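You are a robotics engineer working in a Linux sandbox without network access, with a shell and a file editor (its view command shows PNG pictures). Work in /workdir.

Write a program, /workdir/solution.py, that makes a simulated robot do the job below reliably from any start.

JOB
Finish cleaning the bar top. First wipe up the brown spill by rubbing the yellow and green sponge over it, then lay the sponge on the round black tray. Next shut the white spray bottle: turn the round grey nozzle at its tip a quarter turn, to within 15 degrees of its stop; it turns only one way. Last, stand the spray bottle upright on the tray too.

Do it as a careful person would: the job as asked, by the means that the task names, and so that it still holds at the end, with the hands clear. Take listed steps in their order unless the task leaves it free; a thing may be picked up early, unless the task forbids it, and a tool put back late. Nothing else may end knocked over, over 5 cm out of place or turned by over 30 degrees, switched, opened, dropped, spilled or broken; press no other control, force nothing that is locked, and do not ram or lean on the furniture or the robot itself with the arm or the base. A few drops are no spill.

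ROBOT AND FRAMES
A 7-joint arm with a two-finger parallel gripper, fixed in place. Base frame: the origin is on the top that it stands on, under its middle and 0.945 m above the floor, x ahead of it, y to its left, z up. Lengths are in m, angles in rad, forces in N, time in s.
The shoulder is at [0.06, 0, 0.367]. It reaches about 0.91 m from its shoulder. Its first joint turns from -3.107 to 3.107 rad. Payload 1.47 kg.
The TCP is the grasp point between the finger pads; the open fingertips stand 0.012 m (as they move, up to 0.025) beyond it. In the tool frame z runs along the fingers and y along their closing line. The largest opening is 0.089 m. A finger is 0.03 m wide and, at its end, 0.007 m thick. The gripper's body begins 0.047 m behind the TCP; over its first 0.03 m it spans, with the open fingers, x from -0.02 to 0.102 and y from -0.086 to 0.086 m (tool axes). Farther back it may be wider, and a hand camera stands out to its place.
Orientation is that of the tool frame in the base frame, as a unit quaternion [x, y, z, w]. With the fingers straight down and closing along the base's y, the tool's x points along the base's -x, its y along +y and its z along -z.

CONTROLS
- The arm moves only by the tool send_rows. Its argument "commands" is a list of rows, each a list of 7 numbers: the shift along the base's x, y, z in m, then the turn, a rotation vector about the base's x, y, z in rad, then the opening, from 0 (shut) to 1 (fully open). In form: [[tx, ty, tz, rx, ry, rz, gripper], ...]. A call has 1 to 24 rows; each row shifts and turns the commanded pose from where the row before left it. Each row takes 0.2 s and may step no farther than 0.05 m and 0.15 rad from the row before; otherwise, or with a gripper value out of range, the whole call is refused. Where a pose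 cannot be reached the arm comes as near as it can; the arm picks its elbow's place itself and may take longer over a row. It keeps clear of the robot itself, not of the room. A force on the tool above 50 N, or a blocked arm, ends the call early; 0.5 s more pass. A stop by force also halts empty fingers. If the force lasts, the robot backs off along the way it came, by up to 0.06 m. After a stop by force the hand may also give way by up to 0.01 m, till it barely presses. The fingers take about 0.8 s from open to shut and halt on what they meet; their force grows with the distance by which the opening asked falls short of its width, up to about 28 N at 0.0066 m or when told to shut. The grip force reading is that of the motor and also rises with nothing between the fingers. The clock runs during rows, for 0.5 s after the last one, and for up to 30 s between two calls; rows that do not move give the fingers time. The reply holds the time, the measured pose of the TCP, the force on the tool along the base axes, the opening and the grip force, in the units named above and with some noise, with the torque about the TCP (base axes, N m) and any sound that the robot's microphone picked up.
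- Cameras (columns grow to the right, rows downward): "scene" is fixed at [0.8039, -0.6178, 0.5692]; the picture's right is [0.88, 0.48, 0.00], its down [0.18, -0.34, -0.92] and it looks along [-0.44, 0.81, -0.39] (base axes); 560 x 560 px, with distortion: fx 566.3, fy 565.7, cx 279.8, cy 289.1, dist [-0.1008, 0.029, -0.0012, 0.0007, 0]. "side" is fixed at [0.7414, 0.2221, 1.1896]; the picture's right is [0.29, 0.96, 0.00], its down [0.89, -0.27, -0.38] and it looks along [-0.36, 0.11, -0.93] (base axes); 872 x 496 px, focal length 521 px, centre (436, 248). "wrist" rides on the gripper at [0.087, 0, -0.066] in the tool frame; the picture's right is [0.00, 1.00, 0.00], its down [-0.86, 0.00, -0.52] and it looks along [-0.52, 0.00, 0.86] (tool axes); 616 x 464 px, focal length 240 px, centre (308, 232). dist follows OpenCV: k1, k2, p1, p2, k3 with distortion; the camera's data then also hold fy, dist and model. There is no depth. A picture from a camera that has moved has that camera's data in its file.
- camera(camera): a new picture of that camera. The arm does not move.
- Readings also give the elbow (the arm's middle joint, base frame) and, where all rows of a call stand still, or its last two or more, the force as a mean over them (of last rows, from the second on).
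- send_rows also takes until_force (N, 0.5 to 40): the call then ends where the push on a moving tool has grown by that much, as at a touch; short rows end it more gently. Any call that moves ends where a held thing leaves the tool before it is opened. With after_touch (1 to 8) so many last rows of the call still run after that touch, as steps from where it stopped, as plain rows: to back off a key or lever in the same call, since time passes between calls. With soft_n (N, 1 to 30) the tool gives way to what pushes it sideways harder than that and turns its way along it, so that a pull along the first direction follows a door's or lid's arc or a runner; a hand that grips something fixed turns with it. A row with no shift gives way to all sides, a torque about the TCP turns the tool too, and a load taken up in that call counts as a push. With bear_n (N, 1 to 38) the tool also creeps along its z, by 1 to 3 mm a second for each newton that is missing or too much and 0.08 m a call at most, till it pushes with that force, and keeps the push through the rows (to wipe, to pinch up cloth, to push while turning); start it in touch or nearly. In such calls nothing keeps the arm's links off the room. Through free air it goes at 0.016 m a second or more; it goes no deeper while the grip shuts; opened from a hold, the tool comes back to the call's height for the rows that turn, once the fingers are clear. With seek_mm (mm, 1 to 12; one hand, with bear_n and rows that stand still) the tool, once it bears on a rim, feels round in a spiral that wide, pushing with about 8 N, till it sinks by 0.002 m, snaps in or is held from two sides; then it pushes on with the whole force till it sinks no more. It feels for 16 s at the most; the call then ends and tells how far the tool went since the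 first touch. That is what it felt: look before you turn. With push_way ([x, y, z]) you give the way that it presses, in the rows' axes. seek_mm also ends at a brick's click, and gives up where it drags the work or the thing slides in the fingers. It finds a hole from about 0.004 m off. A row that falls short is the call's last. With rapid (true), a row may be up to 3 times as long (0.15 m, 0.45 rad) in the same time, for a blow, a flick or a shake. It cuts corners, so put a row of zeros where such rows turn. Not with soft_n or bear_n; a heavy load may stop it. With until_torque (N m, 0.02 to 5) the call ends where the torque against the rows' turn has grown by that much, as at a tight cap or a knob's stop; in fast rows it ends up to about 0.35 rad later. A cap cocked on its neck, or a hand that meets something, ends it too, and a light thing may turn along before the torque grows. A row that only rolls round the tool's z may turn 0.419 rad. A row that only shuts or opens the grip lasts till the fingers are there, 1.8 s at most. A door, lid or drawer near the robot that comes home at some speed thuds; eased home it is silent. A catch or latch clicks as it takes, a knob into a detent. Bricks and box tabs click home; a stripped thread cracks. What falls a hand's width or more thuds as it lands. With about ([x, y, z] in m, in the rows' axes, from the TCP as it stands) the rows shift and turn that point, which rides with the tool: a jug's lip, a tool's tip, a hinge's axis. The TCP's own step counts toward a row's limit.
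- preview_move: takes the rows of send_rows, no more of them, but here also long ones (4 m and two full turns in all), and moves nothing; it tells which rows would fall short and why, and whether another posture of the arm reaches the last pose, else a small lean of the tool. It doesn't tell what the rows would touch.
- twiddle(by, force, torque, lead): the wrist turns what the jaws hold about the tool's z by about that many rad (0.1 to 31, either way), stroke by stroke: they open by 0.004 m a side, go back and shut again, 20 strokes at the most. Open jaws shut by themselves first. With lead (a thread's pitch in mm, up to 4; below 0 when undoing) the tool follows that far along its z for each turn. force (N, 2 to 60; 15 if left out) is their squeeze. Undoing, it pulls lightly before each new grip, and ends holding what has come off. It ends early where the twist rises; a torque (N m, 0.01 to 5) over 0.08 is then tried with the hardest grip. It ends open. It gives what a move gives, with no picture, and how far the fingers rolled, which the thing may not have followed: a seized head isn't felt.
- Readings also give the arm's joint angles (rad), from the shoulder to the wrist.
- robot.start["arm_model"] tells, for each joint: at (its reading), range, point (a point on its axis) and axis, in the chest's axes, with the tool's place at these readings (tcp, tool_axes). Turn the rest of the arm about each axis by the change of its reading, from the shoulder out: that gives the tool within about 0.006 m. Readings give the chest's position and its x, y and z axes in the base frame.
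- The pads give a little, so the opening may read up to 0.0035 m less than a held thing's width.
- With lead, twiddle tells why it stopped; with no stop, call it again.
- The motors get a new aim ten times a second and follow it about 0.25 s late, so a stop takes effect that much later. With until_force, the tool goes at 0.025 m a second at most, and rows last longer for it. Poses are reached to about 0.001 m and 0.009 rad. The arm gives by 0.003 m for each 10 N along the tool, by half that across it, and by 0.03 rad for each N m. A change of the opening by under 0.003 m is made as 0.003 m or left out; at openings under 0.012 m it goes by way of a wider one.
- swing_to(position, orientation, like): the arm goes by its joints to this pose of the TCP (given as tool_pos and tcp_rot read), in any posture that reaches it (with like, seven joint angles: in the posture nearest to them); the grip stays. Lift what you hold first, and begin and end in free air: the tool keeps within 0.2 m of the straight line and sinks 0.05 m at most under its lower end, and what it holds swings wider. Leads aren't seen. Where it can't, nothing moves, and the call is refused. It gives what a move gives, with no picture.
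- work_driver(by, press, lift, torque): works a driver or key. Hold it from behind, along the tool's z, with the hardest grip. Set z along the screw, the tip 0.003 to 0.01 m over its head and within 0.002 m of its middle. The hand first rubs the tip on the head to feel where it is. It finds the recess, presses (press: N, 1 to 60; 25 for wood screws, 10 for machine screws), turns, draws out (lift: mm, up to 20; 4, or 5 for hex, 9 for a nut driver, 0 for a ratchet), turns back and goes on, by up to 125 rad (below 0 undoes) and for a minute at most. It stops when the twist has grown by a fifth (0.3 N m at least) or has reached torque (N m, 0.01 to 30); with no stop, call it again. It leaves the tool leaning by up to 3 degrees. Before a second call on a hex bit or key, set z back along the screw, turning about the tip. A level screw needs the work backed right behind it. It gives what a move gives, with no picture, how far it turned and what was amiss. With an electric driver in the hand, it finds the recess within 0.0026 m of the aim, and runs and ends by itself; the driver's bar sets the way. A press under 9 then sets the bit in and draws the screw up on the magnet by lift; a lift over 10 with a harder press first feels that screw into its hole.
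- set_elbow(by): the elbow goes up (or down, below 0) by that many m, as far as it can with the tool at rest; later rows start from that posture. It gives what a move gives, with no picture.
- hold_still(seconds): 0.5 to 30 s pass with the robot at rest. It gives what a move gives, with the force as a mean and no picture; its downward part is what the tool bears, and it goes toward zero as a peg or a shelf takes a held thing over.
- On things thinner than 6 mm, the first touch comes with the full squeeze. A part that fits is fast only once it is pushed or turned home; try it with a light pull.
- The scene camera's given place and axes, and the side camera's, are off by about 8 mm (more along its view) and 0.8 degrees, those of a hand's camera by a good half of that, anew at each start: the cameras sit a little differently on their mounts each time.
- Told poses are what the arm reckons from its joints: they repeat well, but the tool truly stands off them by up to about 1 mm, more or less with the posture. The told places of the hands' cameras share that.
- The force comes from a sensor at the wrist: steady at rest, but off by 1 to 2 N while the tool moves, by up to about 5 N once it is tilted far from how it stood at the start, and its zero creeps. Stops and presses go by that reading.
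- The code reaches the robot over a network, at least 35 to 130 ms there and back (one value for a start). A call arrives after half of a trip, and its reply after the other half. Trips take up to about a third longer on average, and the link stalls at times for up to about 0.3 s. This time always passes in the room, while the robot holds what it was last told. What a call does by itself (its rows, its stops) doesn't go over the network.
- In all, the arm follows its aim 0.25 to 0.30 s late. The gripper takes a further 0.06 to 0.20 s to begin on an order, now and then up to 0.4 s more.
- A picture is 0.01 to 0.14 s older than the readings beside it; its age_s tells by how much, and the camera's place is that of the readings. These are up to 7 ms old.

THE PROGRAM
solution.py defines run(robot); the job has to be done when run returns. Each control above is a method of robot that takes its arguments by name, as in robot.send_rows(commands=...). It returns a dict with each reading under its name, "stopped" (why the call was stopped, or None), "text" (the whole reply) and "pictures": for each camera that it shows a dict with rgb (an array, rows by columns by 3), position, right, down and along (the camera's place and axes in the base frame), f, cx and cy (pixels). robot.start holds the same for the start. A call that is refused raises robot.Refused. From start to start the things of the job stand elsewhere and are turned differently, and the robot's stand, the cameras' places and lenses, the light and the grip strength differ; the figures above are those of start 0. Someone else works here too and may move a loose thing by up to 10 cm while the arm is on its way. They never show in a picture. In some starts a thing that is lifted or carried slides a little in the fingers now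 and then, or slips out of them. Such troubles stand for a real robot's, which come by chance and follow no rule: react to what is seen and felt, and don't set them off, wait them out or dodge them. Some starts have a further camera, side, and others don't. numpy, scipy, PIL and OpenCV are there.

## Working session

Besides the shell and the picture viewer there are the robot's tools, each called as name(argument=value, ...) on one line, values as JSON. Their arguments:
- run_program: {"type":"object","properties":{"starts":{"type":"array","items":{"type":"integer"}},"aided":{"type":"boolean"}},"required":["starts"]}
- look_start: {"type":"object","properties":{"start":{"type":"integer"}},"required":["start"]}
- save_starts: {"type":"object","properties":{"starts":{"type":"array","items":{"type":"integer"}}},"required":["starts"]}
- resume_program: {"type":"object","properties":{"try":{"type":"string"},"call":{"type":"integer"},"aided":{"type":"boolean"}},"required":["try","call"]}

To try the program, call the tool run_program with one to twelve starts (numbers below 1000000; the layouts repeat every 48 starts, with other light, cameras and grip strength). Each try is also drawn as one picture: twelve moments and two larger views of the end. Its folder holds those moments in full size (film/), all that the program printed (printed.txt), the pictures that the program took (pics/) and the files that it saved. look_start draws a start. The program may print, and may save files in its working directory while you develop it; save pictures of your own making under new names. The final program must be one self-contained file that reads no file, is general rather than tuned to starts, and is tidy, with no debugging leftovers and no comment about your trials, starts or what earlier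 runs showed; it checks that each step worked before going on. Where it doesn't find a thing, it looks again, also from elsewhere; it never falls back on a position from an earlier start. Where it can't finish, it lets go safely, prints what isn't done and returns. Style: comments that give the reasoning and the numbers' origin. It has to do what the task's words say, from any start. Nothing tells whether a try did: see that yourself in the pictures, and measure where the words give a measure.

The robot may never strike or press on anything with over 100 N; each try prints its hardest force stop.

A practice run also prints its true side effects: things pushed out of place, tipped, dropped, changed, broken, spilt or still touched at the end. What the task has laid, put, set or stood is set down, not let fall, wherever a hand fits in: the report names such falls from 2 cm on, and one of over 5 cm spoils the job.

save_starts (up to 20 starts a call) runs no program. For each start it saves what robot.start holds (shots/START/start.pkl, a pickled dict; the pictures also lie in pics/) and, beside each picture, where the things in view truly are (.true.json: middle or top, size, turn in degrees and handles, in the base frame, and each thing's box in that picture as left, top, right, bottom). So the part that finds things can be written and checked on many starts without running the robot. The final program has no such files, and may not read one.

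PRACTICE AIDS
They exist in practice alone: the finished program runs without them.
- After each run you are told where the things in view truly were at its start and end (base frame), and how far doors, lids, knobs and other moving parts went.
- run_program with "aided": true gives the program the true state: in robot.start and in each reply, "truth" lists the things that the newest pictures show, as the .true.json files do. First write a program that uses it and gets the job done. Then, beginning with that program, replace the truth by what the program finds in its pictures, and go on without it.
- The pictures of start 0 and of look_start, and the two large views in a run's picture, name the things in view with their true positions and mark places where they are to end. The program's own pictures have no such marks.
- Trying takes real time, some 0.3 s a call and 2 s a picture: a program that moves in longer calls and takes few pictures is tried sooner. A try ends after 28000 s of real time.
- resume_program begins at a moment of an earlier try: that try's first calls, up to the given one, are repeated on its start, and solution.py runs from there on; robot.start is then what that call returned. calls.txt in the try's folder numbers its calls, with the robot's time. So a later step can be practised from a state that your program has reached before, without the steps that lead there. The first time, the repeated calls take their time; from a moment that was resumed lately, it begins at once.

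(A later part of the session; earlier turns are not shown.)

```bash
cd /workdir/dev; sed -n 1,420p p50_job.py
```

```text
# ---------------------------------------------------------------- grips and ways

CAMERA_PLACE = np.array([0.087, 0, -0.066])
# Things are best seen 12 degrees above the picture's middle, clear of the fingers.
SIGHT_LINE = np.array([-0.33, 0, 0.944])
CARRY = TRAY_RIM + 0.018         # loads ride just above the tray's rim
CARRY_POSES = 9
SPONGE_TURNS = np.radians(np.arange(-200, 201, 25))   # by which it may turn on its way
SPONGE_GRIP = 0.039              # squashes the 0.06 m sponge with about 7 N
SPONGE_BALLS = np.array([(x, y, 0.016, 0.018) for x in (-.03, 0, .03) for y in (-.015, .015)])
PRESS_GAP = 0.025                # both fingertips fit on the sponge
NOZZLE_GAP = 0.042               # 0.009 m to spare on each side
# Where they hold the neck, the fingers' backs are level with the trigger's tip and
# would hook it if opened. So they come and go lower down, by these steps of opening
# and depth, which follow the shoulder as it widens from the 0.031 m neck.
NECK_STEPS = ((0.039, 0.005), (0.046, 0.011), (0.058, 0.014))
NECK_GAP, NECK_DUCK = NECK_STEPS[-1]
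MOST_SLIDE = 0.03                # of the bottle in the fingers, till its head is on them
BOTTLE_TURNS = np.radians([0, 40, -40, 80, -80, 120, -120])


class Carry(NamedTuple):
    """A planned move of the bottle."""
    clearance: float
    posture: np.ndarray          # at the path's first pose
    grip: tuple
    path: list                   # of the tool, from beside the neck to above the goal


def camera_poses(target, distances, elevations, azimuths):
    """Tool poses that aim the camera at a point, and the azimuth of each."""
    poses, sides = [], []
    for distance, elevation, azimuth in product(distances, np.radians(elevations), azimuths):
        out = np.cos(elevation) * heading(azimuth) + np.sin(elevation) * EZ
        level = tool_frame(-out, heading(azimuth + np.pi / 2))
        for roll in np.radians(np.arange(0, 360, 60)):
            rot = level @ turn(EZ, roll) @ tool_frame(SIGHT_LINE, EY).T
            poses.append((target + distance * out - rot @ CAMERA_PLACE, rot))
            sides.append(azimuth)
    return poses, np.array(sides)


def sameness(sides, taken):
    """A cost for looking again from within 70 degrees of a side already taken."""
    return sum(0.04 * np.maximum(0, 1.2 - abs(wrap(sides - side))) for side in taken)


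def holding(thing, grip):
    """The tool's pose, for a grip given in the thing's own frame."""
    return thing.to_base(grip[0]), turn(EZ, thing.yaw) @ grip[1]


def carry_places(start, goal, bow=0.0):
    """A level way from above one place to above another, bowed to one side."""
    way = (goal.place - start.place) * LEVEL
    aside = bow * np.cross(EZ, way) / (np.linalg.norm(way) + 0.01)
    return [Thing(start.place * LEVEL + CARRY * EZ + share * way + np.sin(np.pi * share) * aside,
                  start.yaw + share * (goal.yaw - start.yaw))
            for share in np.linspace(0, 1, CARRY_POSES)]


def lowest_corner(rot, gap):
    """From the TCP to the middle between the fingertips' lowest corners."""
    side = -np.sign(np.round(rot[2, 0], 6)) * FINGER_WIDTH / 2
    return rot @ np.array([side, 0, fingertip(gap)])


def sponge_grips():
    """Grips across the sponge's width, leaning up to 30 degrees along it, with their
    costs. The tips stay 0.009 m above its underside: it squashes 0.005 m in wiping."""
    for lean, flip in product(np.radians([0, 15, -15, 30, -30]), (1, -1)):
        rot = tool_frame(np.sin(lean) * EX - np.cos(lean) * EZ, flip * EY)
        pads = -(fingertip(SPONGE_GRIP) - 0.011) * rot[:, 2]
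        height = 0.009 - lowest_corner(rot, SPONGE_GRIP)[2]
        yield (pads * LEVEL + height * EZ, rot), 0.012 * abs(lean)


def wipe_track(spill, yaw):
    """Zigzag of sponge places over the spill's points. It moves broadside on,
    in lanes a third of its length apart, and its middle reaches the spill's ends."""
    frame = Thing(spill.mean(0), yaw)
    own = frame.to_own(spill)
    low, high = own.min(0), own.max(0)
    middle = (low + high) / 2
    half = max((high[0] - low[0]) / 2 - 0.024, 0.004)
    stroke = max((high[1] - low[1]) / 2, 0.025)
    lanes = np.linspace(-half, half, int(np.ceil(2 * half / 0.032)) + 1)
    return [Thing(frame.to_base(middle + [lane, end * (-1) ** k * stroke, 0]), yaw)
            for k, lane in enumerate(lanes) for end in (-1, 1)]


def nozzle_grip(slant, roll, flip):
    """Pads on the nozzle's sides, in the bottle's frame. Slant 0 comes from the
    front, 90 degrees square to the axis; the whole is rolled about the axis. The
    fingers' leading corner stays 0.003 m short of the head."""
    along = np.cos(slant) * EX - np.sin(slant) * EZ
    across = np.sin(slant) * EX + np.cos(slant) * EZ
    past_axis = 0.009 * np.cos(2 * slant) if slant else FINGER_WIDTH / 2
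    corner = np.array([NOZZLE_ROOT - 0.003, 0, past_axis])
    tcp = corner - FINGER_WIDTH / 2 * across - fingertip(2 * NOZZLE_RADIUS) * along
    return NOZZLE_Z * EZ + turn(EX, roll) @ tcp, turn(EX, roll) @ tool_frame(along, flip * EY)


def neck_grips():
    """Nearly level grips on the neck, with their costs. Should the bottle slide, it
    stays between the fingers up to its head. The more they dip, the more askew it
    hangs; and beyond 75 degrees from the tail, one of them comes near the trigger."""
    for side, dip in product(np.radians(np.arange(-120, 121, 15)), np.radians([0, 6, 12, 20])):
        along = -np.cos(dip) * heading(side) - np.sin(dip) * EZ
        rot = tool_frame(along, heading(side + np.pi / 2))
        by_trigger = max(0, abs(side) - np.radians(75))
        if by_trigger * dip < 0.2:
            yield (NECK_Z * EZ - 0.011 * along, rot), 0.15 * dip ** 2 + 0.025 * by_trigger ** 2


# ---------------------------------------------------------------- the job

# A picture with nothing usable in it can leave the arithmetic with empty arrays.
SETBACKS = (Trouble, ValueError, IndexError, cv2.error)


class Job:
    """Each step begins with a free hand, or with the sponge in it, and raises
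    Trouble where its own checks fail."""

    TRIES = 5

    def __init__(self, robot):
        self.arm = Arm(robot.start)
        self.room = Room(self.arm)
        self.hand = Hand(robot, self.arm, self.room)
        self.offsets = cycle((0, 0.25, -0.25, 0.12, -0.12))   # no two sweeps alike
        self.views = []          # the pictures that the map is made from
        self.spill = None        # points all over it, as first seen
        self.wet = None          # those still to be wiped
        self.holds, self.grip = "", None     # what is held, and how, in its own frame
        self.unloaded = 0.0      # the load that the hand reads without the bottle
        self.untwisted = None    # the twist that it reads with the bottle hanging straight
        self.nozzle = 90         # degrees that it has still to turn
        self.least_match = 0.5   # of a picture that shows the bottle in its place
        self.alarm = None        # the pose and match when one last did not

    def attempt(self, step):
        """Run a step. After trouble: let go, look at things anew, and try again."""
        for again in range(self.TRIES):
            try:
                if again and self.room.clutter is not None:
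                    self.map_room()
                step()
                return True
            except SETBACKS as trouble:
                print(f"{step.__name__}: {trouble}")
                with suppress(*SETBACKS):
                    self.let_go()
        return False

    def plan(self, paths, stages, costs=0.0, from_here=False):
        now = self.hand.posture
        return self.room.plan(paths, stages, now, np.array(costs), now if from_here else None)

    # ------------------------------------------------------------ looking

    def look_from(self, poses, costs):
        """Take a picture from the best of these poses; gives it and the index."""
        plan = self.plan([[pose] for pose in poses], [Stage(self.hand.gap)], costs)
        if plan is None:
            raise Trouble("no place to look from")
        self.hand.travel(plan.posture)
        return self.hand.picture(), plan.index

    def overview(self, place, count=2):
        """Pictures of a place's surroundings from high up, from different sides."""
        azimuths = (np.arange(8) + self.room.random.random()) * np.pi / 4
        poses, sides = camera_poses(place * LEVEL + 0.12 * EZ, (0.4, 0.5), (50, 70), azimuths)
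        views, taken = [], []
        for _ in range(count):
            view, index = self.look_from(poses, sameness(sides, taken))
            views.append(view)
            taken.append(sides[index])
        return views

    def sweep(self):
        """Pictures of all that lies within reach, from about 0.65 m up: out along
        an inner arc and back along an outer one. The hand is rolled and leant
        differently for each, which the camera's calibration needs."""
        hand, offset = self.hand, next(self.offsets)
        if self.room.clutter is None and hand.pose[0][2] < 0.52:
            hand.move([shifted(hand.pose, (0.52 - hand.pose[0][2]) * EZ)], speed=0.15)
        way = 1 if hand.posture[0] > 0 else -1
        inner = [(way * (turned + offset), -0.55, 0, 1.9, -0.3 * roll, 1.7, roll) for turned, roll
                 in zip((1.0, 0.5, 0, -0.5, -1.0), way * np.array([-1.5, 0, 1.5, 0, -1.5]))]
        outer = [(way * (turned + offset), 0.35, 0, 1.05, -0.25 * roll, 1.5, roll) for turned, roll
                 in zip((-0.95, -0.5, 0, 0.5, 0.95), way * np.array([0, -1.0, 0, 1.0, 0]))]
        views = []
        for posture in inner + outer:
            hand.travel(np.array(posture, float))
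            views.append(hand.picture())
        return views

    def survey(self):
        """Calibrate the camera, find the four things and map the rest."""
        room = self.room
        self.hand.grip(MAX_GAP)
        self.views.clear()
        self.views = views = self.sweep()
        if not self.hand.mount.calibrate(views):
            raise Trouble("the camera could not be calibrated")
        room.tray = find_tray(views) or room.tray
        room.bottle = find_bottle(views) or room.bottle
        room.sponge = find_sponge(views, room.tray) or room.sponge
        if self.spill is None:
            self.spill = self.wet = find_spill(views)
        things = dict(tray=room.tray, bottle=room.bottle, sponge=room.sponge, spill=self.spill)
        missing = [name for name, thing in things.items() if thing is None]
        if missing:
            raise Trouble("not found: " + ", ".join(missing))
        self.map_room()

    def map_room(self):
        """Look round the two things that are to be gripped, and map the clutter."""
        room = self.room
        by_bottle = self.overview(room.bottle.place)
        room.bottle = find_bottle(by_bottle, room.bottle) or room.bottle
        by_sponge = self.overview(room.sponge.place)
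        room.sponge = find_sponge(by_sponge, room.tray) or room.sponge
        self.views = self.views[:14] + by_bottle + by_sponge      # the first survey's all stay
        room.clutter = map_clutter(self.views, room, self.spill)

    def relocate(self, find, last, name):
        """Look for a thing round its last place, then everywhere."""
        for look in (lambda: self.overview(last.place), lambda: self.overview(last.place, 3), self.sweep):
            thing = find(look())
            if thing is not None:
                return thing
        raise Trouble(f"the {name} is not to be seen")

    def see_sponge(self, views=None):
        """Update the sponge, by default from where the hand is; tells whether
        that shows it lying as thought, as nearly as a grip needs."""
        room, before = self.room, self.room.sponge
        find = partial(find_sponge, tray=room.tray)
        seen = find(views or [self.hand.picture()])
        if seen is None:
            room.sponge = self.relocate(find, before, "sponge")
            return False
        turned = wrap(seen.yaw - before.yaw, np.pi)
        room.sponge = seen._replace(yaw=before.yaw + turned)
        return (level_distance(seen.place, before.place) < 0.012 and abs(turned) < 0.2
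                and sponge_size(seen.rest)[2] == sponge_size(before.rest)[2])

    def see_tray(self):
        """Update the tray, and the sponge on it, from above; gives the pictures."""
        room = self.room
        views = self.overview(room.tray.place)
        room.tray = find_tray(views, room.tray) or self.relocate(find_tray, room.tray, "tray")
        self.see_sponge(views)
        return views

    def on_tray(self, thing):
        """Whether the sponge or the bottle, 0.11 m long at most, is within the rim."""
        return (level_distance(thing.place, self.room.tray.place) < TRAY_RADIUS - 0.065
                and thing.rest in ("flat", "flipped"))

    # ------------------------------------------------------------ holding and letting go

    def held_thing(self):
        """Where the held thing is now, going by the grip."""
        pos, rot = self.hand.pose
        own = rot @ self.grip[1].T
        yaw = np.arctan2(own[1, 0] - own[0, 1], own[0, 0] + own[1, 1])
        return Thing(pos - turn(EZ, yaw) @ self.grip[0], yaw)

    def resting(self, thing):
        """The thing as it would rest on the bar or the tray below it."""
        inside = level_distance(thing.place, self.room.tray.place) < TRAY_RADIUS
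        return thing._replace(place=thing.place * LEVEL + inside * TRAY_FLOOR * EZ)

    def lower(self, touch):
        """Lower the held thing till what is under it bears on it with this force.
        It may have slid in the fingers, so the whole way is felt for."""
        hand, here = self.hand, self.held_thing()
        lowest = shifted(hand.pose, self.resting(here).place - here.place - 0.005 * EZ)
        hanging = hand.load()
        for _ in range(3):
            # The reading is noisy in motion, so a stop is confirmed at rest.
            stopped = hand.follow([lowest], speed=0.012, until_force=touch)
            if not stopped or hanging - hand.load() > 0.4 * touch:
                return

    def let_go(self):
        """Set down what is held, if anything, and draw the hand back from it."""
        hand, room = self.hand, self.room
        if not self.holds:
            return
        out = (self.held_thing().place - room.tray.place) * LEVEL
        off_rim = np.linalg.norm(out) - TRAY_RADIUS
        held = self.has_sponge() if self.holds == "sponge" else hand.gap > 0.01
        if held and abs(off_rim) < 0.07:
            hand.follow([shifted(hand.pose, (np.copysign(0.07, off_rim) - off_rim) * unit(out))],
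                        until_force=5)
        if held:
            # The bottle weighs 8 N: most of that, so that it stands flat.
            self.lower(2.5 if self.holds == "sponge" else 5.5)
        thing, holds, self.holds = self.resting(self.held_thing()), self.holds, ""
        if holds == "sponge":
            room.sponge = thing
            hand.grip(SPONGE[1] + 0.018)
            hand.move([shifted(hand.pose, 0.07 * EZ)])
        else:
            room.bottle = thing
            hand.move([backed_off(self.leave_neck() if held else hand.pose, 0.07)], speed=0.05)

    def leave_neck(self):
        """Open by steps while sinking between trigger and shoulder, and begin to withdraw;
        gives the pose from which. Barely open, the fingers still steady the bottle."""
        hand, room = self.hand, self.room
        loose = min(hand.gap + 0.006, MAX_GAP)    # wider than the steps if it has slipped askew
        for gap, duck in NECK_STEPS:
            hand.grip(max(gap, loose))
            # If it did not hang straight, its neck moves as it rocks upright.
            seen = fit_bottle([hand.picture()], room.bottle)
            if seen and level_distance(seen.place, room.bottle.place) > 0.005:
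                room.bottle = room.bottle._replace(place=seen.place)
            pose = holding(room.bottle, self.grip)
            hand.follow([shifted(pose, -duck * EZ)], speed=0.025, until_force=8)
        for duck in (NECK_DUCK, NECK_DUCK + 0.004):
            hand.follow([shifted(pose, -duck * EZ)], speed=0.025, until_force=8)
            low = hand.pose
            hand.follow([backed_off(low, 0.03)], speed=0.025)
            if hand.load() - self.unloaded < 1.5:
                break
            hand.follow([low], speed=0.025)       # it has caught: try a little lower
        return low

    # ------------------------------------------------------------ the sponge

    def sponge_places(self):
        """Places for the sponge on the tray, with their costs: on the half
        that is away from the bottle, which leaves that a free way in."""
        tray = self.room.tray.place
        away = np.arctan2(*(tray - self.room.bottle.place)[1::-1])
        return [(tray + 0.075 * heading(away + side) + TRAY_FLOOR * EZ, 0.004 * abs(side))
                for side in np.radians([0, 45, -45, 90, -90])]

    def errand(self, yaw):
        """The outermost places that the sponge has to reach next, turned this way."""
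        if not len(self.wet):
            return [Thing(self.room.tray.place + TRAY_FLOOR * EZ, yaw)]
        track = wipe_track(self.wet, yaw)
        return track[:2] + track[-2:]

    def plan_pickup(self, sponge):
        """The best grip on a sponge lying there for its errand, and its plan; or None twice."""
        paths, costs, grips = [], [], []
        for turned in SPONGE_TURNS:
            errand = self.errand(sponge.yaw + turned)
            places = [sponge] + carry_places(sponge, errand[0]) + errand
            for grip, cost in sponge_grips():
                path = [holding(place, grip) for place in places]
                paths.append([shifted(path[0], 0.065 * EZ)] + path)
                costs.append(cost + 0.003 * abs(turned))
                grips.append(grip)
        stages = [Stage(MAX_GAP, touch="bar")] * 2 + [Stage(SPONGE_GRIP, touch="bar")] * (len(places) - 1)
        plan = self.plan(paths, stages, costs)
        return plan and grips[plan.index], plan

    def take_sponge(self):
        """Get the sponge into the fingers, first drawing it out to where they fit."""
        room = self.room
        for _ in range(15):
            if room.sponge.rest in ("side", "end"):
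                self.topple_sponge()
                continue
            grip, plan = self.plan_pickup(room.sponge)
            clearance = plan.clearance if plan else 0
            if clearance < 0.03 and self.drag_sponge(self.roomier_place(clearance)):
                continue
            if plan is None:
                raise Trouble("the sponge is out of reach")
            if self.pick_up(grip, plan.posture):
                return
        raise Trouble("the sponge could not be picked up")

    def pick_up(self, grip, posture):
        hand = self.hand
        hand.grip(MAX_GAP)
        hand.travel(posture)
        if not self.see_sponge():
            return False
        pose = holding(self.room.sponge, grip)
        hand.move([shifted(pose, 0.04 * EZ)])
        if not hand.follow([pose], speed=0.025, until_force=6):
            hand.grip(SPONGE_GRIP)
            if self.has_sponge():
                self.holds, self.grip = "sponge", grip
                hand.follow([shifted(pose, CARRY * EZ)], speed=0.06)
                if self.has_sponge():
                    return True
            self.holds = ""
            hand.grip(MAX_GAP)
        hand.move([shifted(pose, 0.065 * EZ)])
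        self.see_sponge()
        return False

    def has_sponge(self):
        """Empty fingers at this opening read no force."""
        return self.hand.squeeze > 2.5 and self.hand.gap > SPONGE_GRIP - 0.004

    def check_sponge(self):
        if not self.has_sponge():
            raise Trouble("the sponge slipped out")

    def roomier_place(self, clearance):
        """The nearest place on the way to the spill (or to the tray's middle, if it is
        in there) where the sponge can be gripped with room to spare; else the best."""
        sponge, tray, best = self.room.sponge, self.room.tray.place, None
        aim = tray if level_distance(sponge.place, tray) < TRAY_RADIUS else self.spill.mean(0)
        way = unit((aim - sponge.place) * LEVEL)
        for distance in np.arange(0.03, level_distance(aim, sponge.place), 0.025):
            there = sponge._replace(place=sponge.place + distance * way)
```

```bash
cd /workdir/dev; sed -n 420,840p p50_job.py
```

```text
            there = sponge._replace(place=sponge.place + distance * way)
            dry = box_distance(there.to_own(self.wet), -SPONGE / 2, SPONGE / 2).min(initial=1)
            if clearance > 0.045 or dry < (0.003 if clearance else -0.01):
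                break
            _, plan = self.plan_pickup(there)
            if plan and plan.clearance > clearance + 0.004:
                best, clearance = there.place, plan.clearance
        return best

    def drag_sponge(self, goal):
        """Draw the sponge towards a place under two fingertips: the hand reaches
        farther that way, and fits into tighter corners. False if it cannot."""
        if goal is None:
            return False
        place = self.room.sponge.place
        way, distance = unit(goal - place), np.linalg.norm(goal - place)
        # Pressed behind its middle it slides; pressed ahead of it, it slowly rolls
        # over, so that is done only for want of reach, and for a short way.
        return any(self.press_and_draw(place + ahead * way + SPONGE[2] * EZ, way * min(most, distance + 0.006))
                   for ahead, most in ((-0.008, 1), (-0.008, 0.06), (-0.001, 0.04), (0.007, 0.025), (0.014, 0.018)))

    def topple_sponge(self):
        """Roll a sponge that stands on a narrow side back onto a broad one."""
        sponge = self.room.sponge
        height, across = sponge_size(sponge.rest)[2], heading(sponge.yaw + np.pi / 2)
        inward = np.sign(across @ (self.room.tray.place - sponge.place)) * across
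        if not any(self.press_and_draw(sponge.place + 0.008 * way + height * EZ, height * way)
                   for way in (inward, -inward)):
            raise Trouble("the sponge stands on its side, out of reach")

    def press_and_draw(self, point, stroke):
        """Press on the sponge at this point and draw along; False if out of reach."""
        hand, room, paths, costs = self.hand, self.room, [], []
        outward = np.arctan2(*(point - self.arm.shoulder)[1::-1])
        for side, lean, flip in product(np.radians([0, 15, -15, 35, -35, 90, -90, 135, -135, 180]),
                                        np.radians([12, 25, 35, 43, 50, 58]), (1, -1)):
            rot = tool_frame(np.sin(lean) * heading(outward + side) - np.cos(lean) * EZ,
                             flip * heading(outward + side + np.pi / 2))
            pose = (point - 0.005 * EZ - lowest_corner(rot, PRESS_GAP), rot)
            drawn = [shifted(pose, share * stroke) for share in np.linspace(0, 1, 6)]
            paths.append([shifted(drawn[0], 0.05 * EZ)] + drawn + [shifted(drawn[-1], 0.05 * EZ)])
            costs.append(0.01 * lean + 0.01 * (rot[2, 0] < 0))    # the camera sees more from above
        plan = self.plan(paths, [Stage(PRESS_GAP, touch="bar")] * 8, costs)
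        if plan is None:
            return False
        hand.grip(PRESS_GAP)
        hand.travel(plan.posture)
        before = room.sponge
        if self.see_sponge():
            pressed = shifted(paths[plan.index][1], room.sponge.place - before.place)
            hand.move([shifted(pressed, 0.017 * EZ)])
            hand.follow([shifted(pressed, -0.004 * EZ)], speed=0.02, until_force=3)
            hand.follow([shifted(hand.pose, stroke)], speed=0.05, bear_n=4, push_way=[0, 0, -1])
            hand.move([shifted(hand.pose, 0.05 * EZ)])
            room.sponge = room.sponge._replace(place=room.sponge.place + stroke)
            self.see_sponge()
        return True

    def sponge_stage(self, touch=""):
        centres = (SPONGE_BALLS[:, :3] - self.grip[0]) @ self.grip[1]
        return Stage(SPONGE_GRIP, np.column_stack([centres, SPONGE_BALLS[:, 3]]), touch)

    def carry_sponge(self, errands, costs):
        """Carry the sponge low over the bar to above the start of the best
        of these errands (lists of places); gives that start."""
        hand, here, last = self.hand, self.held_thing(), CARRY_POSES - 1
        paths = [[holding(place, self.grip) for place in carry_places(here, errand[0]) + errand]
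                 for errand in errands]
        stages = [self.sponge_stage("bar")] * len(paths[0])
        plan = self.plan(paths, stages, costs, from_here=True)
        if plan and plan.clearance > TIGHT:
            hand.move(paths[plan.index][:CARRY_POSES])
        else:
            # The arm needs another posture or a way round.
            plan = self.plan([path[last:] for path in paths], stages[last:], costs)
            if plan is None:
                raise Trouble("no way to carry the sponge")
            hand.travel(plan.posture, self.sponge_stage())
        self.check_sponge()
        return errands[plan.index][0]

    def wipe(self):
        """Rub over the spill, there and back, till no brown is left."""
        hand = self.hand
        if not self.holds:
            self.take_sponge()
        for _ in range(3):
            yaw = self.held_thing().yaw
            start = self.carry_sponge([self.errand(yaw + turned) for turned in SPONGE_TURNS],
                                      0.003 * abs(SPONGE_TURNS))
            track = [holding(place, self.grip) for place in wipe_track(self.wet, start.yaw)]
            hand.move([shifted(track[0], 0.02 * EZ)])
            hand.follow([shifted(track[0], -0.004 * EZ)], speed=0.02, until_force=3)
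            self.check_sponge()
            # 6 N keeps the whole underside on the bar and the fingertips off it.
            hand.follow(track[1:] + track[-2::-1], speed=0.06, origin=track[0],
                        bear_n=6, push_way=[0, 0, -1])
            self.check_sponge()
            hand.move([shifted(hand.pose, CARRY * EZ)], speed=0.06)
            left, share_seen = spill_remains(self.look_past_sponge(), self.spill)
            if len(left):
                self.wet = left
            elif share_seen > 0.85:
                break
        else:
            print("After three rubbings the bar could not be seen to be quite clean.")
        self.wet = np.zeros((0, 3))

    def look_past_sponge(self):
        """Pictures of the spill's place with the sponge held low, from two places,
        since a lamp's glare can hide brown from one."""
        hand, middle, views = self.hand, self.spill.mean(0), []
        rot = hand.pose[1]
        sight = rot @ np.array([-0.18, 0, 0.984])    # 21 degrees above the picture's middle
        options = list(product((0.2, 0.25), (0.06, 0.03, 0)))
        for side in (-1, 1, 0):
            poses = [(middle + sight * height / sight[2] + side * aside * rot[:, 1] - rot @ CAMERA_PLACE, rot)
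                     for height, aside in options]
            paths = [[between(hand.pose, pose, share) for share in (1 / 3, 2 / 3, 1)] for pose in poses]
            plan = len(views) < 2 and self.plan(paths, [self.sponge_stage()] * 3,
                                                [0.2 * (h - a) for h, a in options], from_here=True)
            if plan:
                hand.move([poses[plan.index]])
                self.check_sponge()
                views.append(hand.picture())
        return views or [hand.picture()]

    def lay_sponge(self):
        hand, room = self.hand, self.room
        if not self.holds:
            self.take_sponge()
        for _ in range(3):
            yaw = self.held_thing().yaw
            options = list(product(self.sponge_places(), np.radians([0, 40, -40, 80, -80])))
            goal = self.carry_sponge([[Thing(place, yaw + turned)] for (place, _), turned in options],
                                     [cost + 0.003 * abs(turned) for (_, cost), turned in options])
            room.tray = find_tray([hand.picture()], room.tray) or room.tray
            if level_distance(goal.place, room.tray.place) < TRAY_FLAT - 0.055:
                break
        self.check_sponge()
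        self.let_go()
        self.see_sponge()
        if not self.on_tray(room.sponge):
            raise Trouble("the sponge does not lie on the tray")

    # ------------------------------------------------------------ the bottle

    def study_bottle(self, taken):
        """Fix the bottle's pose from two close views, best a little ahead of its
        sides, where nozzle and trigger show; gives them. `taken` gathers their sides."""
        room, views = self.room, []
        self.hand.grip(NOZZLE_GAP)
        for _ in range(7):
            bottle = room.bottle
            poses, sides = camera_poses(bottle.to_base([-0.025, 0, 0.24]), (0.19, 0.23), (30, 50),
                                        bottle.yaw + np.radians(np.arange(40, 321, 20)))
            off_best = abs(abs(wrap(sides - bottle.yaw)) - np.radians(105))
            # Kept above it, the hand cannot run into a bottle that has been moved.
            low = np.array([pos[2] < NOZZLE_Z + 0.045 for pos, _ in poses])
            view, index = self.look_from(poses, 0.006 * off_best + 0.01 * low + sameness(sides, taken))
            taken.append(sides[index])
            views.append(view)
            found = find_bottle(views, bottle)
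            if found is None or min(bottle_match([v], as_seen(v, found)) for v in views) < 0.5:
                # It has been moved meanwhile, or one of the views is poor.
                found = find_bottle([view], bottle)
                views = [view] if found else []
            room.bottle = found or self.relocate(partial(find_bottle, guess=bottle), bottle, "bottle")
            if len(views) == 2:
                break
        else:
            raise Trouble("the bottle's pose is unclear")
        if self.alarm and level_distance(*(b.to_base([NOZZLE_TIP, 0, 0]) for b in (self.alarm[0], found))) < 0.003:
            # It had not moved: from there, its edges merely show less well.
            self.least_match = self.alarm[1] - 0.05
        self.alarm = None
        return views

    def bottle_in_place(self):
        """Whether a picture from here shows the bottle where it is thought to be."""
        view, bottle = self.hand.picture(), self.room.bottle
        match = bottle_match([view], as_seen(view, bottle))
        if match < self.least_match:
            self.alarm = bottle, match
            self.room.bottle = find_bottle([view], bottle) or bottle
        return match >= self.least_match

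    def read_nozzle(self):
        """Look at the bottle, and at the nozzle's labels once it has been turned.
        They read true to 5 degrees; the fingers' own roll is the better measure,
        unless two pairs of views show that the nozzle has not followed it."""
        taken = []
        views = self.study_bottle(taken)
        if self.nozzle == 90:
            return
        scores = 0.4 * np.exp(-((np.arange(91) - self.nozzle) / 10) ** 2)
        scores += nozzle_scores(views, self.room.bottle)
        if abs(scores.argmax() - self.nozzle) > 8:
            scores += nozzle_scores(self.study_bottle(taken), self.room.bottle)
        # Labels that show clearly score about 1.5 a pair, burnt-out ones next to nothing.
        if abs(scores.argmax() - self.nozzle) > 8 and scores.max() > 0.5:
            self.nozzle = scores.argmax()

    def shut_nozzle(self):
        """Turn the nozzle till its OFF label is on top."""
        for _ in range(8):
            self.read_nozzle()
            if self.nozzle < 6:
                return
            # Where the arm cannot swing through it all, it takes a second grip.
            if not any(self.turn_nozzle(np.radians(self.nozzle) / strokes) for strokes in (1, 2, 3)):
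                raise Trouble("the nozzle is out of reach")
        raise Trouble("the nozzle does not follow the fingers")

    def turn_nozzle(self, angle):
        """One stroke, anticlockwise as seen from the front, which is the way from
        the OFF label to the top. False if the arm cannot make it."""
        hand, bottle, paths, costs = self.hand, self.room.bottle, [], []
        # The closing line never goes past upright, to keep off the trigger.
        firsts = np.linspace(angle - np.pi / 2, np.pi / 2, int((np.pi - angle) / 0.25) + 1)
        for slant, first, flip in product(np.radians([90, 68, 45, 22, 0]), firsts, (1, -1)):
            arc = [holding(bottle, nozzle_grip(slant, roll, flip)) for roll in np.linspace(first, first - angle, 9)]
            paths.append([backed_off(arc[0], 0.05)] + arc + [backed_off(arc[-1], 0.05)])
            costs.append(0.008 * abs(np.sin(2 * slant)) + 0.004 * abs(first - angle / 2) + 0.003 * (flip < 0))
        plan = self.plan(paths, [Stage(NOZZLE_GAP, touch="bottle")] * 11, costs)
        if plan is None:
            return False
        ready, *arc, _ = paths[plan.index]
        hand.grip(NOZZLE_GAP)
        hand.travel(plan.posture)
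        hand.move([ready])
        if not self.bottle_in_place() or hand.follow([arc[0]], speed=0.04) or not self.bottle_in_place():
            hand.move([ready], speed=0.05)
            hand.retrace()
            return True
        hand.follow([arc[0]])
        hand.grip(0)
        if abs(hand.gap - 2 * NOZZLE_RADIUS) < 0.004:
            # At the stop the twist would begin to tip the bottle.
            hand.follow(arc[1:], spin=0.3, origin=arc[0], until_torque=0.3)
            self.nozzle -= np.degrees(np.linalg.norm(pose_change(arc[0], hand.pose)[1]))
        hand.grip(NOZZLE_GAP)
        hand.move([backed_off(hand.pose, 0.05)], speed=0.05)
        return True

    def bottle_places(self):
        """Poses for the bottle on the tray's level part, opposite the sponge, with their costs."""
        room, tray = self.room, self.room.tray.place + TRAY_FLOOR * EZ
        away = np.arctan2(*(tray - room.sponge.place)[1::-1])
        for (radius, side), turned in product(((0.06, 0), (0.08, 0.7), (0.08, -0.7), (0.09, 0)), BOTTLE_TURNS):
            place = tray + radius * heading(away + side)
            yield (Thing(place, room.bottle.yaw + turned),
                   0.003 * abs(turned) + 0.03 * (radius + level_distance(place, room.bottle.place)))

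    def bottle_ways(self, goals):
        """Ways for the bottle to these goals, with their costs. A way is
        bowed where the straight one passes too near a thing."""
        room = self.room

        def tightness(way):
            """By how much each place falls short of 0.025 m of clearance."""
            centres = np.array([place.to_base(BOTTLE_BALLS[:, :3]) for place in way])
            free = np.min([room.clutter_distance(centres), room.sponge_distance(centres),
                           box_distance(centres, *PLATE)], 0)
            return np.maximum(0, 0.025 - (free - BOTTLE_BALLS[:, 3]).min(1))

        for goal, cost in goals:
            ways = [carry_places(room.bottle, goal, bow) + [goal] for bow in (0, 0.06, -0.06, 0.12, -0.12)]
            way = min(ways, key=lambda way: round(tightness(way)[1:].max(), 2))
            first, *later = tightness(way)
            if max(later) < max(0.02, first):
                yield way, cost + max(later)

    def plan_carry(self, goals):
        """The best way to take the bottle by its neck to one of these goals, or None."""
        paths, costs, grips = [], [], []
        for (way, way_cost), (grip, grip_cost) in product(self.bottle_ways(goals), neck_grips()):
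            *carry, last = [holding(place, grip) for place in way]
            first, last = (shifted(pose, -NECK_DUCK * EZ) for pose in (holding(self.room.bottle, grip), last))
            paths.append([backed_off(first, 0.07), first, *carry, last, backed_off(last, 0.07)])
            costs.append(way_cost + grip_cost)
            grips.append(grip)
        stages = ([Stage(NECK_GAP, touch="bottle")] * 2 + [Stage(NECK_WIDTH, carrying_bottle=True)] * CARRY_POSES
                  + [Stage(NECK_GAP, carrying_bottle=True)] * 2)
        plan = self.plan(paths, stages, costs) if paths else None
        return plan and Carry(plan.clearance, plan.posture, grips[plan.index], paths[plan.index][:-2])

    def plan_stop(self, least):
        """A carry to a stop from which a new grip gets the bottle to the tray, both with more
        than this clearance; or None. The bar is known to be bare where the bottle is, and
        where the spill was."""
        room, bottle = self.room, self.room.bottle
        best, most = None, least
        for turned, place in product(BOTTLE_TURNS, (bottle.place, self.spill.mean(0))):
            stop = Thing(place, bottle.yaw + turned)
            there = level_distance(place, room.tray.place) > TRAY_RADIUS + 0.07 and self.plan_carry([(stop, 0)])
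            if most < 0.04 and there and there.clearance > most:
                room.bottle = stop
                onward = self.plan_carry(self.bottle_places())
                room.bottle = bottle
                if onward and onward.clearance > most:
                    best, most = there, min(there.clearance, onward.clearance)
        return best

    def stand_bottle(self):
        """Set the bottle on the tray: in one go if the arm has room, else by way of a stop."""
        for _ in range(3):
            self.see_tray()
            if not self.on_tray(self.room.sponge):
                self.lay_sponge()
            self.study_bottle([])
            carry = self.plan_carry(self.bottle_places())
            clearance = carry.clearance if carry else 0
            if clearance < 0.03:
                carry = self.plan_stop(clearance + 0.008) or carry
            if carry is None:
                raise Trouble("no way to carry the bottle to the tray")
            self.move_bottle(carry)
            if self.on_tray(self.room.bottle):
                return
        raise Trouble("the bottle has not got to the tray")

    def move_bottle(self, carry):
        """Take the bottle by its neck, carry it level and low, and set it down."""
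        hand = self.hand
        ready, low, *poses = carry.path
        hand.grip(NECK_GAP)
        hand.travel(carry.posture)
        hand.move([ready])
        if not self.bottle_in_place():
            hand.retrace()
            raise Trouble("the bottle is not where it was")
        self.unloaded, self.untwisted = hand.load(), hand.torque
        if not hand.follow([low], speed=0.04):
            for gap, duck in NECK_STEPS[-2::-1]:
                hand.follow([shifted(low, (NECK_DUCK - duck) * EZ)], speed=0.03)
                hand.grip(gap)
            hand.grip(0)         # the pads ride up the shoulder as they take the weight
        if not -0.004 < hand.gap - NECK_WIDTH < 0.009:
            hand.grip(NECK_GAP)
            hand.move([low, ready], speed=0.04)
            hand.retrace()
            raise Trouble("the fingers missed the bottle's neck")
        self.holds, self.grip = "bottle", carry.grip
        self.carry_bottle(poses)
        self.let_go()

    def carry_bottle(self, poses):
        """Go in short legs, so that a bottle that slips is not dragged along. By
        the tray's rim, the hand rises by as much as the bottle has slid down."""
        hand, slid = self.hand, 0.0
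        for leg, pose in enumerate(poses):
            if leg and abs(level_distance(pose[0], self.room.tray.place) - TRAY_RADIUS) < 0.08:
                before, slid = slid, self.slide()
                if slid > before:
                    hand.move([shifted(hand.pose, (slid - before) * EZ)], speed=0.06)
            gap = hand.gap
            hand.move([shifted(pose, slid * EZ)], speed=0.06, spin=0.3)
            if not self.bottle_hangs(gap):
                hand.rest(1.0)           # for a steadier reading
                if not self.bottle_hangs(gap):
                    hand.move([shifted(hand.pose, (MOST_SLIDE - slid) * EZ)], speed=0.06)
                    self.right_bottle()
                    raise Trouble("the bottle has slipped in the fingers")
            # The sensor's error wanders with the posture, so it is taken anew at each leg.
            self.untwisted = self.twist()

    def bottle_hangs(self, gap):
        """Whether its weight is on the hand, and the fingers are no wider than they
        were: on the collar, or with the bottle askew, they gain about 0.004 m."""
        return -self.hand.force[2] - self.unloaded > BOTTLE_WEIGHT / 2 and self.hand.gap < gap + 0.002

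    def slide(self):
        """How far the held bottle has slid down, going by the outline of its head."""
        view, here = self.hand.picture(), self.held_thing()
        return max(np.linspace(0, MOST_SLIDE, 11), key=lambda by: bottle_match(
            [view], as_seen(view, here._replace(place=here.place - by * EZ))))

    def twist(self):
        """The torque on the tool, less that of the bottle if it hung straight."""
        pos, rot = self.hand.pose
        return self.hand.torque - np.cross(self.held_thing().place - pos, -BOTTLE_WEIGHT * EZ) @ rot

    def right_bottle(self):
        """Turn the hand till the bottle's weight is under its neck: set down askew,
        it would fall over. Under 0.05 rad, a lean cannot be told from the reading's noise."""
        hand = self.hand
        for _ in range(3):
            hand.rest(1.0)
            lean = hand.pose[1] @ (self.twist() - self.untwisted) * LEVEL / (BOTTLE_WEIGHT * BOTTLE_SWING)
            if np.linalg.norm(lean) < 0.05:
                break
            righting = Rotation.from_rotvec(np.clip(lean, -0.2, 0.2)).as_matrix()
            hand.follow([(hand.pose[0], righting @ hand.pose[1])], spin=0.15)

    def inspect(self):
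        """With the hand well away, see that both things are on the tray; else put that right."""
        room = self.room
        for _ in range(3):
            find = partial(find_bottle, guess=room.bottle)
            room.bottle = self.resting(find(self.see_tray()) or self.relocate(find, room.bottle, "upright bottle"))
            if not self.on_tray(room.sponge):
                self.lay_sponge()
            elif not self.on_tray(room.bottle):
                self.stand_bottle()
            else:
                return
        raise Trouble("the things do not stay on the tray")


def run(robot):
    job = Job(robot)
    steps = [(job.survey, "finding the things"), (job.wipe, "wiping up the spill"),
             (job.lay_sponge, "laying the sponge on the tray"), (job.shut_nozzle, "shutting the nozzle"),
             (job.stand_bottle, "standing the bottle on the tray"),
             (job.inspect, "making sure that sponge and bottle are on the tray")]
    for k, (step, _) in enumerate(steps):
        if not job.attempt(step):
            print("Not done:", "; ".join(name for _, name in steps[k:]))
            return
    print("The spill is wiped up, the nozzle is shut, and sponge and bottle are on the tray.")
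```

```bash
cd /workdir/dev; cat p00_head.py p32_bottle.py p40_hand.py
```

```text
"""Wipe up the spill, lay the sponge on the tray, shut the spray bottle's nozzle
and stand the bottle on the tray.

Everything is found with the hand camera, which is first calibrated on its own
pictures. All else on the bar is mapped as an obstacle, and each grip is chosen
together with the arm's whole path that follows from it.
"""
from contextlib import suppress
from functools import cached_property, partial
from itertools import combinations, cycle, product
from typing import NamedTuple

import cv2
import numpy as np
from scipy import ndimage, optimize
from scipy.spatial import ConvexHull
from scipy.spatial.transform import Rotation

# ---------------------------------------------------------------- seeing the bottle

def rod(axis, middle, radius, ends):
    """Corners of a cylinder along x or z."""
    ring = radius * heading(np.arange(20) * np.pi / 10)
    ring = ring if axis is EZ else ring[:, [2, 0, 1]]
    return np.concatenate([middle + ring + end * axis for end in ends])


def slab(outline, half_width, bevel):
    """Corners of a flat part with this side outline (x, z) and bevelled edges, given in mm."""
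    outline = np.array(outline)
    inner = outline - bevel * np.sign(outline - outline.mean(0))
    return np.array([(x, side * y, z) for side in (-1, 1)
                     for ring, y in ((outline, half_width - bevel), (inner, half_width)) for x, z in ring]) / 1000


WHITE, GREY, TEAL = 1, 2, 3
# The bottle's upper half as convex parts, traced from rectified close views.
BOTTLE_PARTS = [(colour, corners, ConvexHull(corners).equations) for colour, corners in (
    (GREY, rod(EX, NOZZLE_Z * EZ, NOZZLE_RADIUS, (NOZZLE_TIP, NOZZLE_ROOT))),
    (WHITE, slab([(-43, 247.3), (-43, 268.8), (18.5, 267), (30.5, 260), (37, 236), (-10, 237)], 12, 2)),
    (WHITE, slab([(14, 238), (35, 244), (38.5, 230), (33, 227)], 12, 1)),
    (TEAL, rod(EZ, 0, 0.0102, (0.226, 0.24))),
    (TEAL, rod(EZ, 0, 0.0158, (0.209, 0.226))),
    (TEAL, slab([(-39.7, 246), (-31.5, 244), (-38.5, 222), (-45.5, 222)], 6.5, 1)),
    (TEAL, slab([(-45.5, 222), (-38.5, 222), (-38.5, 201.5), (-42.8, 201.5)], 6.5, 1)),
    (WHITE, rod(EZ, 0, 0.0135, (0.18, 0.209))))]


def bottle_colours(view, bottle, pixels):
    """The colour of the model that each pixel's ray meets first, or 0."""
    origin, axes = view.pose
    start, rays = bottle.to_own(origin), view.own_rays(pixels) @ axes.T @ bottle.rot
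    colours, nearest = np.zeros(len(rays), int), np.full(len(rays), np.inf)
    for colour, _, planes in BOTTLE_PARTS:
        rate = rays @ planes[:, :3].T + 1e-12
        far = -(planes[:, :3] @ start + planes[:, 3]) / rate
        enters, leaves = np.where(rate < 0, far, 0).max(1), np.where(rate > 0, far, np.inf).min(1)
        hit = (enters < leaves) & (enters < nearest)
        colours[hit], nearest[hit] = colour, enters[hit]
    return colours


def bottle_edges(view, bottle):
    """Points on the model's outlines that this view should show (bottle's frame),
    their outward normals in the picture, and the colours inside and outside."""
    points, normals, own = [], [], []
    for colour, corners, _ in BOTTLE_PARTS:
        pixels = view.project(bottle.to_base(corners))
        hull = cv2.convexHull(pixels.astype(np.float32), returnPoints=False)[:, 0]
        hull = np.append(hull, hull[0])
        sides = np.diff(pixels[hull], axis=0)
        length = np.concatenate([[0], np.linalg.norm(sides, axis=1).cumsum()])
        at = np.arange(0.5, length[-1], max(2.5, length[-1] / 100))
        points.append(np.column_stack([np.interp(at, length, c) for c in corners[hull].T]))
        normals.append(unit(sides[np.searchsorted(length, at) - 1, ::-1] * [1, -1]))
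        own += [colour] * len(at)
    points, normals = np.concatenate(points), np.concatenate(normals)
    pixels = view.project(bottle.to_base(points))
    inside, outside = (bottle_colours(view, bottle, pixels + side * normals) for side in (-0.5, 0.5))
    shown = (inside == own) & (outside != own) & (points[:, 2] > NECK_Z - 0.003) & view.shows(bottle.to_base(points))
    return points[shown], normals[shown], inside[shown], outside[shown]


def edge_strengths(view, pixels, normals, inside, outside, offsets):
    """How much like the model's edge the picture looks, from 0 to 1, at these
    offsets along each normal: a change of teal the right way round where the
    model has one, else any step in lightness or tint."""
    line = pixels[:, None] + offsets[:, None] * normals[:, None]
    within, beyond = (cv2.remap(view.edge_layers, (line + side * normals[:, None]).astype(np.float32), None,
                                cv2.INTER_LINEAR, borderMode=cv2.BORDER_REPLICATE) for side in (-1, 1))
    step = within - beyond
    teal = ((inside == TEAL) * 1.0 - (outside == TEAL))[:, None]
    plain = np.linalg.norm(step[..., :3], axis=-1)
    return np.where(teal != 0, np.clip(teal * step[..., 3], 0, 1) ** 0.5 * plain / (plain + 0.15),
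                    plain / (plain + 0.1))


def edge_sums(views, moved, moves, spacing):
    """For each of these small moves: how well the outlines of the pose `moved(move)` lie
    on the pictures' edges. A coarse search must not step over an edge, so edges are
    widened by the moves' `spacing`, as a share of the largest shift."""
    total, bottle = np.zeros(len(moves)), moved(0 * moves[0])
    for view in views:
        points, normals, inside, outside = bottle_edges(view, bottle)
        if len(points):
            pixels = view.project(bottle.to_base(points))
            rates = [((view.project(moved(by).to_base(points)) - pixels) * normals).sum(1) / 1e-4
                     for by in 1e-4 * np.eye(moves.shape[1])]
            shifts = np.round(4 * moves @ rates).astype(int)
            most = abs(shifts).max()
            table = edge_strengths(view, pixels, normals, inside, outside, np.arange(-most, most + 1) / 4)
            table = ndimage.maximum_filter1d(table, 1 + 2 * int(0.5 * most * spacing), axis=1)
            total += table[np.arange(len(points)), shifts + most].sum(1)
    return total


def align_bottle(views, bottle, reach, count, ways=(EX, EY)):
    """The pose within `reach` metres along two ways (and as far round, at the nozzle)
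    whose outlines lie best on the pictures' edges, and the sum of their strengths."""
    def moved(by):
        return Thing(bottle.place + by[:2] @ ways, bottle.yaw + by[2] / 0.045)

    moves = np.array(list(product(np.linspace(-reach, reach, count), repeat=3)))
    total = edge_sums(views, moved, moves, 1 / count)
    best = (total * (1 - 0.02 * np.linalg.norm(moves / reach, axis=1))).argmax()
    return moved(moves[best]), total[best]


def as_seen(view, bottle):
    """The pose shifted across the line of sight, by up to 0.004 m, to suit this one
    view. That takes out what is left of the errors of the camera and the arm."""
    ways = tool_frame(bottle.place + NOZZLE_Z * EZ - view.pose[0], view.pose[1][:, 0]).T[:2]
    for reach in (0.003, 0.001):
        bottle, _ = align_bottle([view], bottle, reach, 9, ways)
    return bottle


def bottle_match(views, bottle):
    """How well the pictures bear a pose out: the mean strength of its edges, marked
    down where too little of its teal is teal, or of its white is white. A true pose
    scores 0.6 to 0.8, chance edges about 0.3."""
    strengths, shares = [], {TEAL: [], WHITE: []}
    for view in views:
        points, normals, inside, outside = bottle_edges(view, bottle)
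        if len(points):
            pixels = view.project(bottle.to_base(points))
            strengths += list(edge_strengths(view, pixels, normals, inside, outside, np.linspace(-1, 1, 5)).max(1))
            broad = bottle_colours(view, bottle, pixels - 3.5 * normals) == inside
            for colour, image in ((TEAL, view.teal), (WHITE, view.white)):
                deeper = (pixels - 1.5 * normals)[broad & (inside == colour)]
                shares[colour] += list(ndimage.map_coordinates(image, deeper.T[::-1], order=1))
    if len(strengths) < 60:
        return 0.0
    return np.mean(strengths) * np.prod([min(1, np.mean(share) / 0.6) for share in shares.values() if len(share) > 8])


def fit_bottle(views, guess):
    """The bottle's exact pose, if it stands within about 0.015 m of the guess."""
    for reach, count in ((0.012, 13), (0.004, 9), (0.0012, 9)):
        guess, _ = align_bottle(views, guess, reach, count)
    return guess if bottle_match(views, guess) > 0.5 else None


def find_bottle(views, guess=None):
    """Look for teal at the collar's height, where the views agree on it, and try
    the model there in all headings. The label, a can and a dish are teal too."""
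    grid = (level_grid(COLLAR_Z + guess.place[2], 0.004, guess.place, (0.2, 0.2)) if guess
            else level_grid(COLLAR_Z, 0.004))
    teal = ndimage.gaussian_filter(votes(views, "teal", grid)[0], 2)
    peaks = np.argwhere((teal == ndimage.maximum_filter(teal, 7)) & (teal > 0.25 * teal.max()) & (teal > 0.1))
    starts = [(guess, views)] if guess else []
    for i, j in sorted(peaks, key=lambda p: -teal[tuple(p)])[:8]:
        round_it = grid[max(i - 4, 0):i + 5, max(j - 4, 0):j + 5]
        used = sorted(views, key=lambda v: -(v.read(v.teal, round_it) * v.shows(round_it)).sum())[:4]
        # The peak lies on the collar, or is drawn towards the trigger.
        trials = [align_bottle(used, Thing(grid[i, j] - COLLAR_Z * EZ + back * heading(yaw), yaw), 0.012, 7)
                  for yaw, back in product(np.arange(20) * np.pi / 10, (0, 0.022))]
        starts += [(start, used) for start, _ in sorted(trials, key=lambda trial: -trial[1])[:3]]
    fits = [(fit_bottle(used, start), used) for start, used in starts]
    return max((fit for fit in fits if fit[0]), key=lambda fit: bottle_match(fit[1], fit[0]), default=[None])[0]


def nozzle_scores(views, bottle):
    """How well the views bear out each angle, in degrees from 0 (shut) to 90
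    (open). The grey nozzle has two white labels, 28 degrees wide and a quarter
    turn apart: OFF is on top when it is shut, SPRAY when it is open. Each edge
    of theirs that is in sight counts for an angle if it is there, else against."""
    round_it = np.arange(-150, 151)               # from the top towards +y
    normals = heading(np.radians(round_it))[:, [2, 1, 0]]
    along = np.linspace(NOZZLE_TIP + 0.002, NOZZLE_ROOT - 0.003, 12)[:, None, None] * EX
    angles, scores = np.arange(91), np.zeros(91)
    for view in views:
        points = as_seen(view, bottle).to_base(along + NOZZLE_Z * EZ + (NOZZLE_RADIUS + 0.0005) * normals)
        facing = (unit(view.pose[0] - points[6]) * (normals @ bottle.rot.T)).sum(1)
        weight = ndimage.minimum_filter1d(ramp(facing, 0.25, 0.6) * view.shows(points[6]), 17)
        light = np.percentile(view.read(view.edge_layers[..., 0], points), 70, axis=0)
        light = ndimage.uniform_filter1d(light, 9)
        rise = np.roll(light, -7) - np.roll(light, 7)
        for middle, side in product((0, 90), (-1, 1)):
            edge = middle - angles + 14 * side - round_it[0]
            scores += weight[edge] * (np.tanh(-side * rise[edge] / 0.2) - 0.35)
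    return scores

# ---------------------------------------------------------------- moving

def between(a, b, share):
    """The pose that far along the straight way from pose a to pose b."""
    spin = Rotation.from_matrix(b[1] @ a[1].T).as_rotvec()
    return a[0] + share * (b[0] - a[0]), Rotation.from_rotvec(share * spin).as_matrix() @ a[1]


def pose_change(a, b):
    return b[0] - a[0], Rotation.from_matrix(b[1] @ a[1].T).as_rotvec()


def shifted(pose, by):
    return pose[0] + by, pose[1]


def backed_off(pose, distance):
    return shifted(pose, -distance * pose[1][:, 2])


class Hand:
    """The robot's controls, in terms of poses, postures and openings."""

    ROW_TIME = 0.2

    def __init__(self, robot, arm, room):
        self.robot, self.arm, self.room = robot, arm, room
        self.reading = robot.start
        self.opening = MAX_GAP
        self.mount = Mount()
        self.trail = []          # postures that the last travel went through

    @property
    def pose(self):
        return (np.array(self.reading["tool_pos"]),
                Rotation.from_quat(self.reading["tcp_rot"]).as_matrix())

    @property
    def posture(self):
        return np.array(self.reading["joint angles"])

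    @property
    def gap(self):
        return self.reading["finger_gap"]

    @property
    def squeeze(self):
        return self.reading["gripper_force"]

    @property
    def force(self):
        return np.array(self.reading["ft_force"])

    @property
    def torque(self):
        """In the tool's frame, in which the sensor's error stays the same."""
        return self.reading["wrist_torque"] @ self.pose[1]

    def call(self, control, **arguments):
        try:
            self.reading = getattr(self.robot, control)(**arguments)
        except self.robot.Refused as refusal:
            raise Trouble(f"{control} was refused: {refusal}") from refusal
        return self.reading["stopped"]

    def send(self, steps, **options):
        """Run rows of shift and turn; gives the reason if they ended early."""
        rows = [[*map(float, step), self.opening / MAX_GAP] for step in steps]
        for first in range(0, len(rows), 24):
            stopped = self.call("send_rows", commands=rows[first:first + 24], **options)
            if stopped:
                return stopped
        return None

    def follow(self, poses, speed=0.1, spin=0.45, origin=None, **options):
        """Go straight from pose to pose, at these speeds (m/s, rad/s). With
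        `origin` the steps are taken as if the tool began there."""
        steps = []
        for a, b in zip([origin or self.pose] + list(poses), poses):
            shift, twist = pose_change(a, b)
            seconds = max(np.linalg.norm(shift) / speed, np.linalg.norm(twist) / spin)
            count = int(seconds / self.ROW_TIME) + 1
            steps += [np.concatenate([shift, twist]) / count] * count
        return self.send(steps, **options)

    def move(self, poses, **options):
        """Like follow, where nothing should end the move early."""
        stopped = self.follow(poses, **options)
        if stopped:
            raise Trouble(f"a move ended early: {stopped}")

    def grip(self, opening):
        if opening != self.opening or abs(self.gap - opening) > 0.004:
            self.opening = opening
            self.send(np.zeros((2, 6)))

    def load(self):
        """The downward force on the tool, as a mean at rest."""
        self.rest(1.0)
        return -self.force[2]

    def rest(self, seconds=0.5):
        self.call("hold_still", seconds=seconds)

    def travel(self, goal, stage=None):
        """Bring the arm into a posture through free air. Short swings keep
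        the robot on the planned line; if it strays, the way is planned anew."""
        stage, self.trail = stage or Stage(self.gap), []
        try:
            for _ in range(4):
                if (abs(self.posture - goal).max() < 0.01
                        or all(self.swing(corner) for corner in self.room.route(self.posture, goal, stage))):
                    return
            raise Trouble("the arm does not take the planned posture")
        except Trouble:
            self.room.shunned = np.vstack([self.room.shunned, goal])
            raise

    def retrace(self):
        """Go back the way of the last travel, which is known to be free."""
        while self.trail:
            self.swing_to(self.trail.pop())

    def swing_to(self, posture):
        pos, rot = self.arm.pose(posture)
        return self.call("swing_to", position=pos.tolist(), like=posture.tolist(),
                         orientation=Rotation.from_matrix(rot).as_quat().tolist())

    def swing(self, goal):
        """Move the joints linearly; tells whether the arm kept to that."""
        for q in self.arm.waypoints(self.posture, goal):
            before, force = self.posture, self.force
            # The reading changes by up to 5 N with the tool's tilt; more is a touch.
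            if self.swing_to(q) or min(np.linalg.norm([self.force, self.force - force], axis=1)) > 6:
                self.swing_to(before)
                raise Trouble("the hand has met something on its way")
            self.trail.append(before)
            # Joints in line may share a turn differently, so it is the links' places that count.
            there, here = (self.arm.balls(posture, hand_balls(self.gap))[0] for posture in (q, self.posture))
            if np.linalg.norm(there - here, axis=1)[len(LINK_BALLS[2]):].max() > 0.04:
                return False
        return True

    def picture(self):
        """A view from the hand camera, once the arm has settled."""
        self.rest()
        picture = self.robot.camera(camera="wrist")["pictures"]["wrist"]
        return View(picture, self.mount, self.pose, self.gap,
                    self.arm.balls(self.posture, hand_balls(self.gap)))
```

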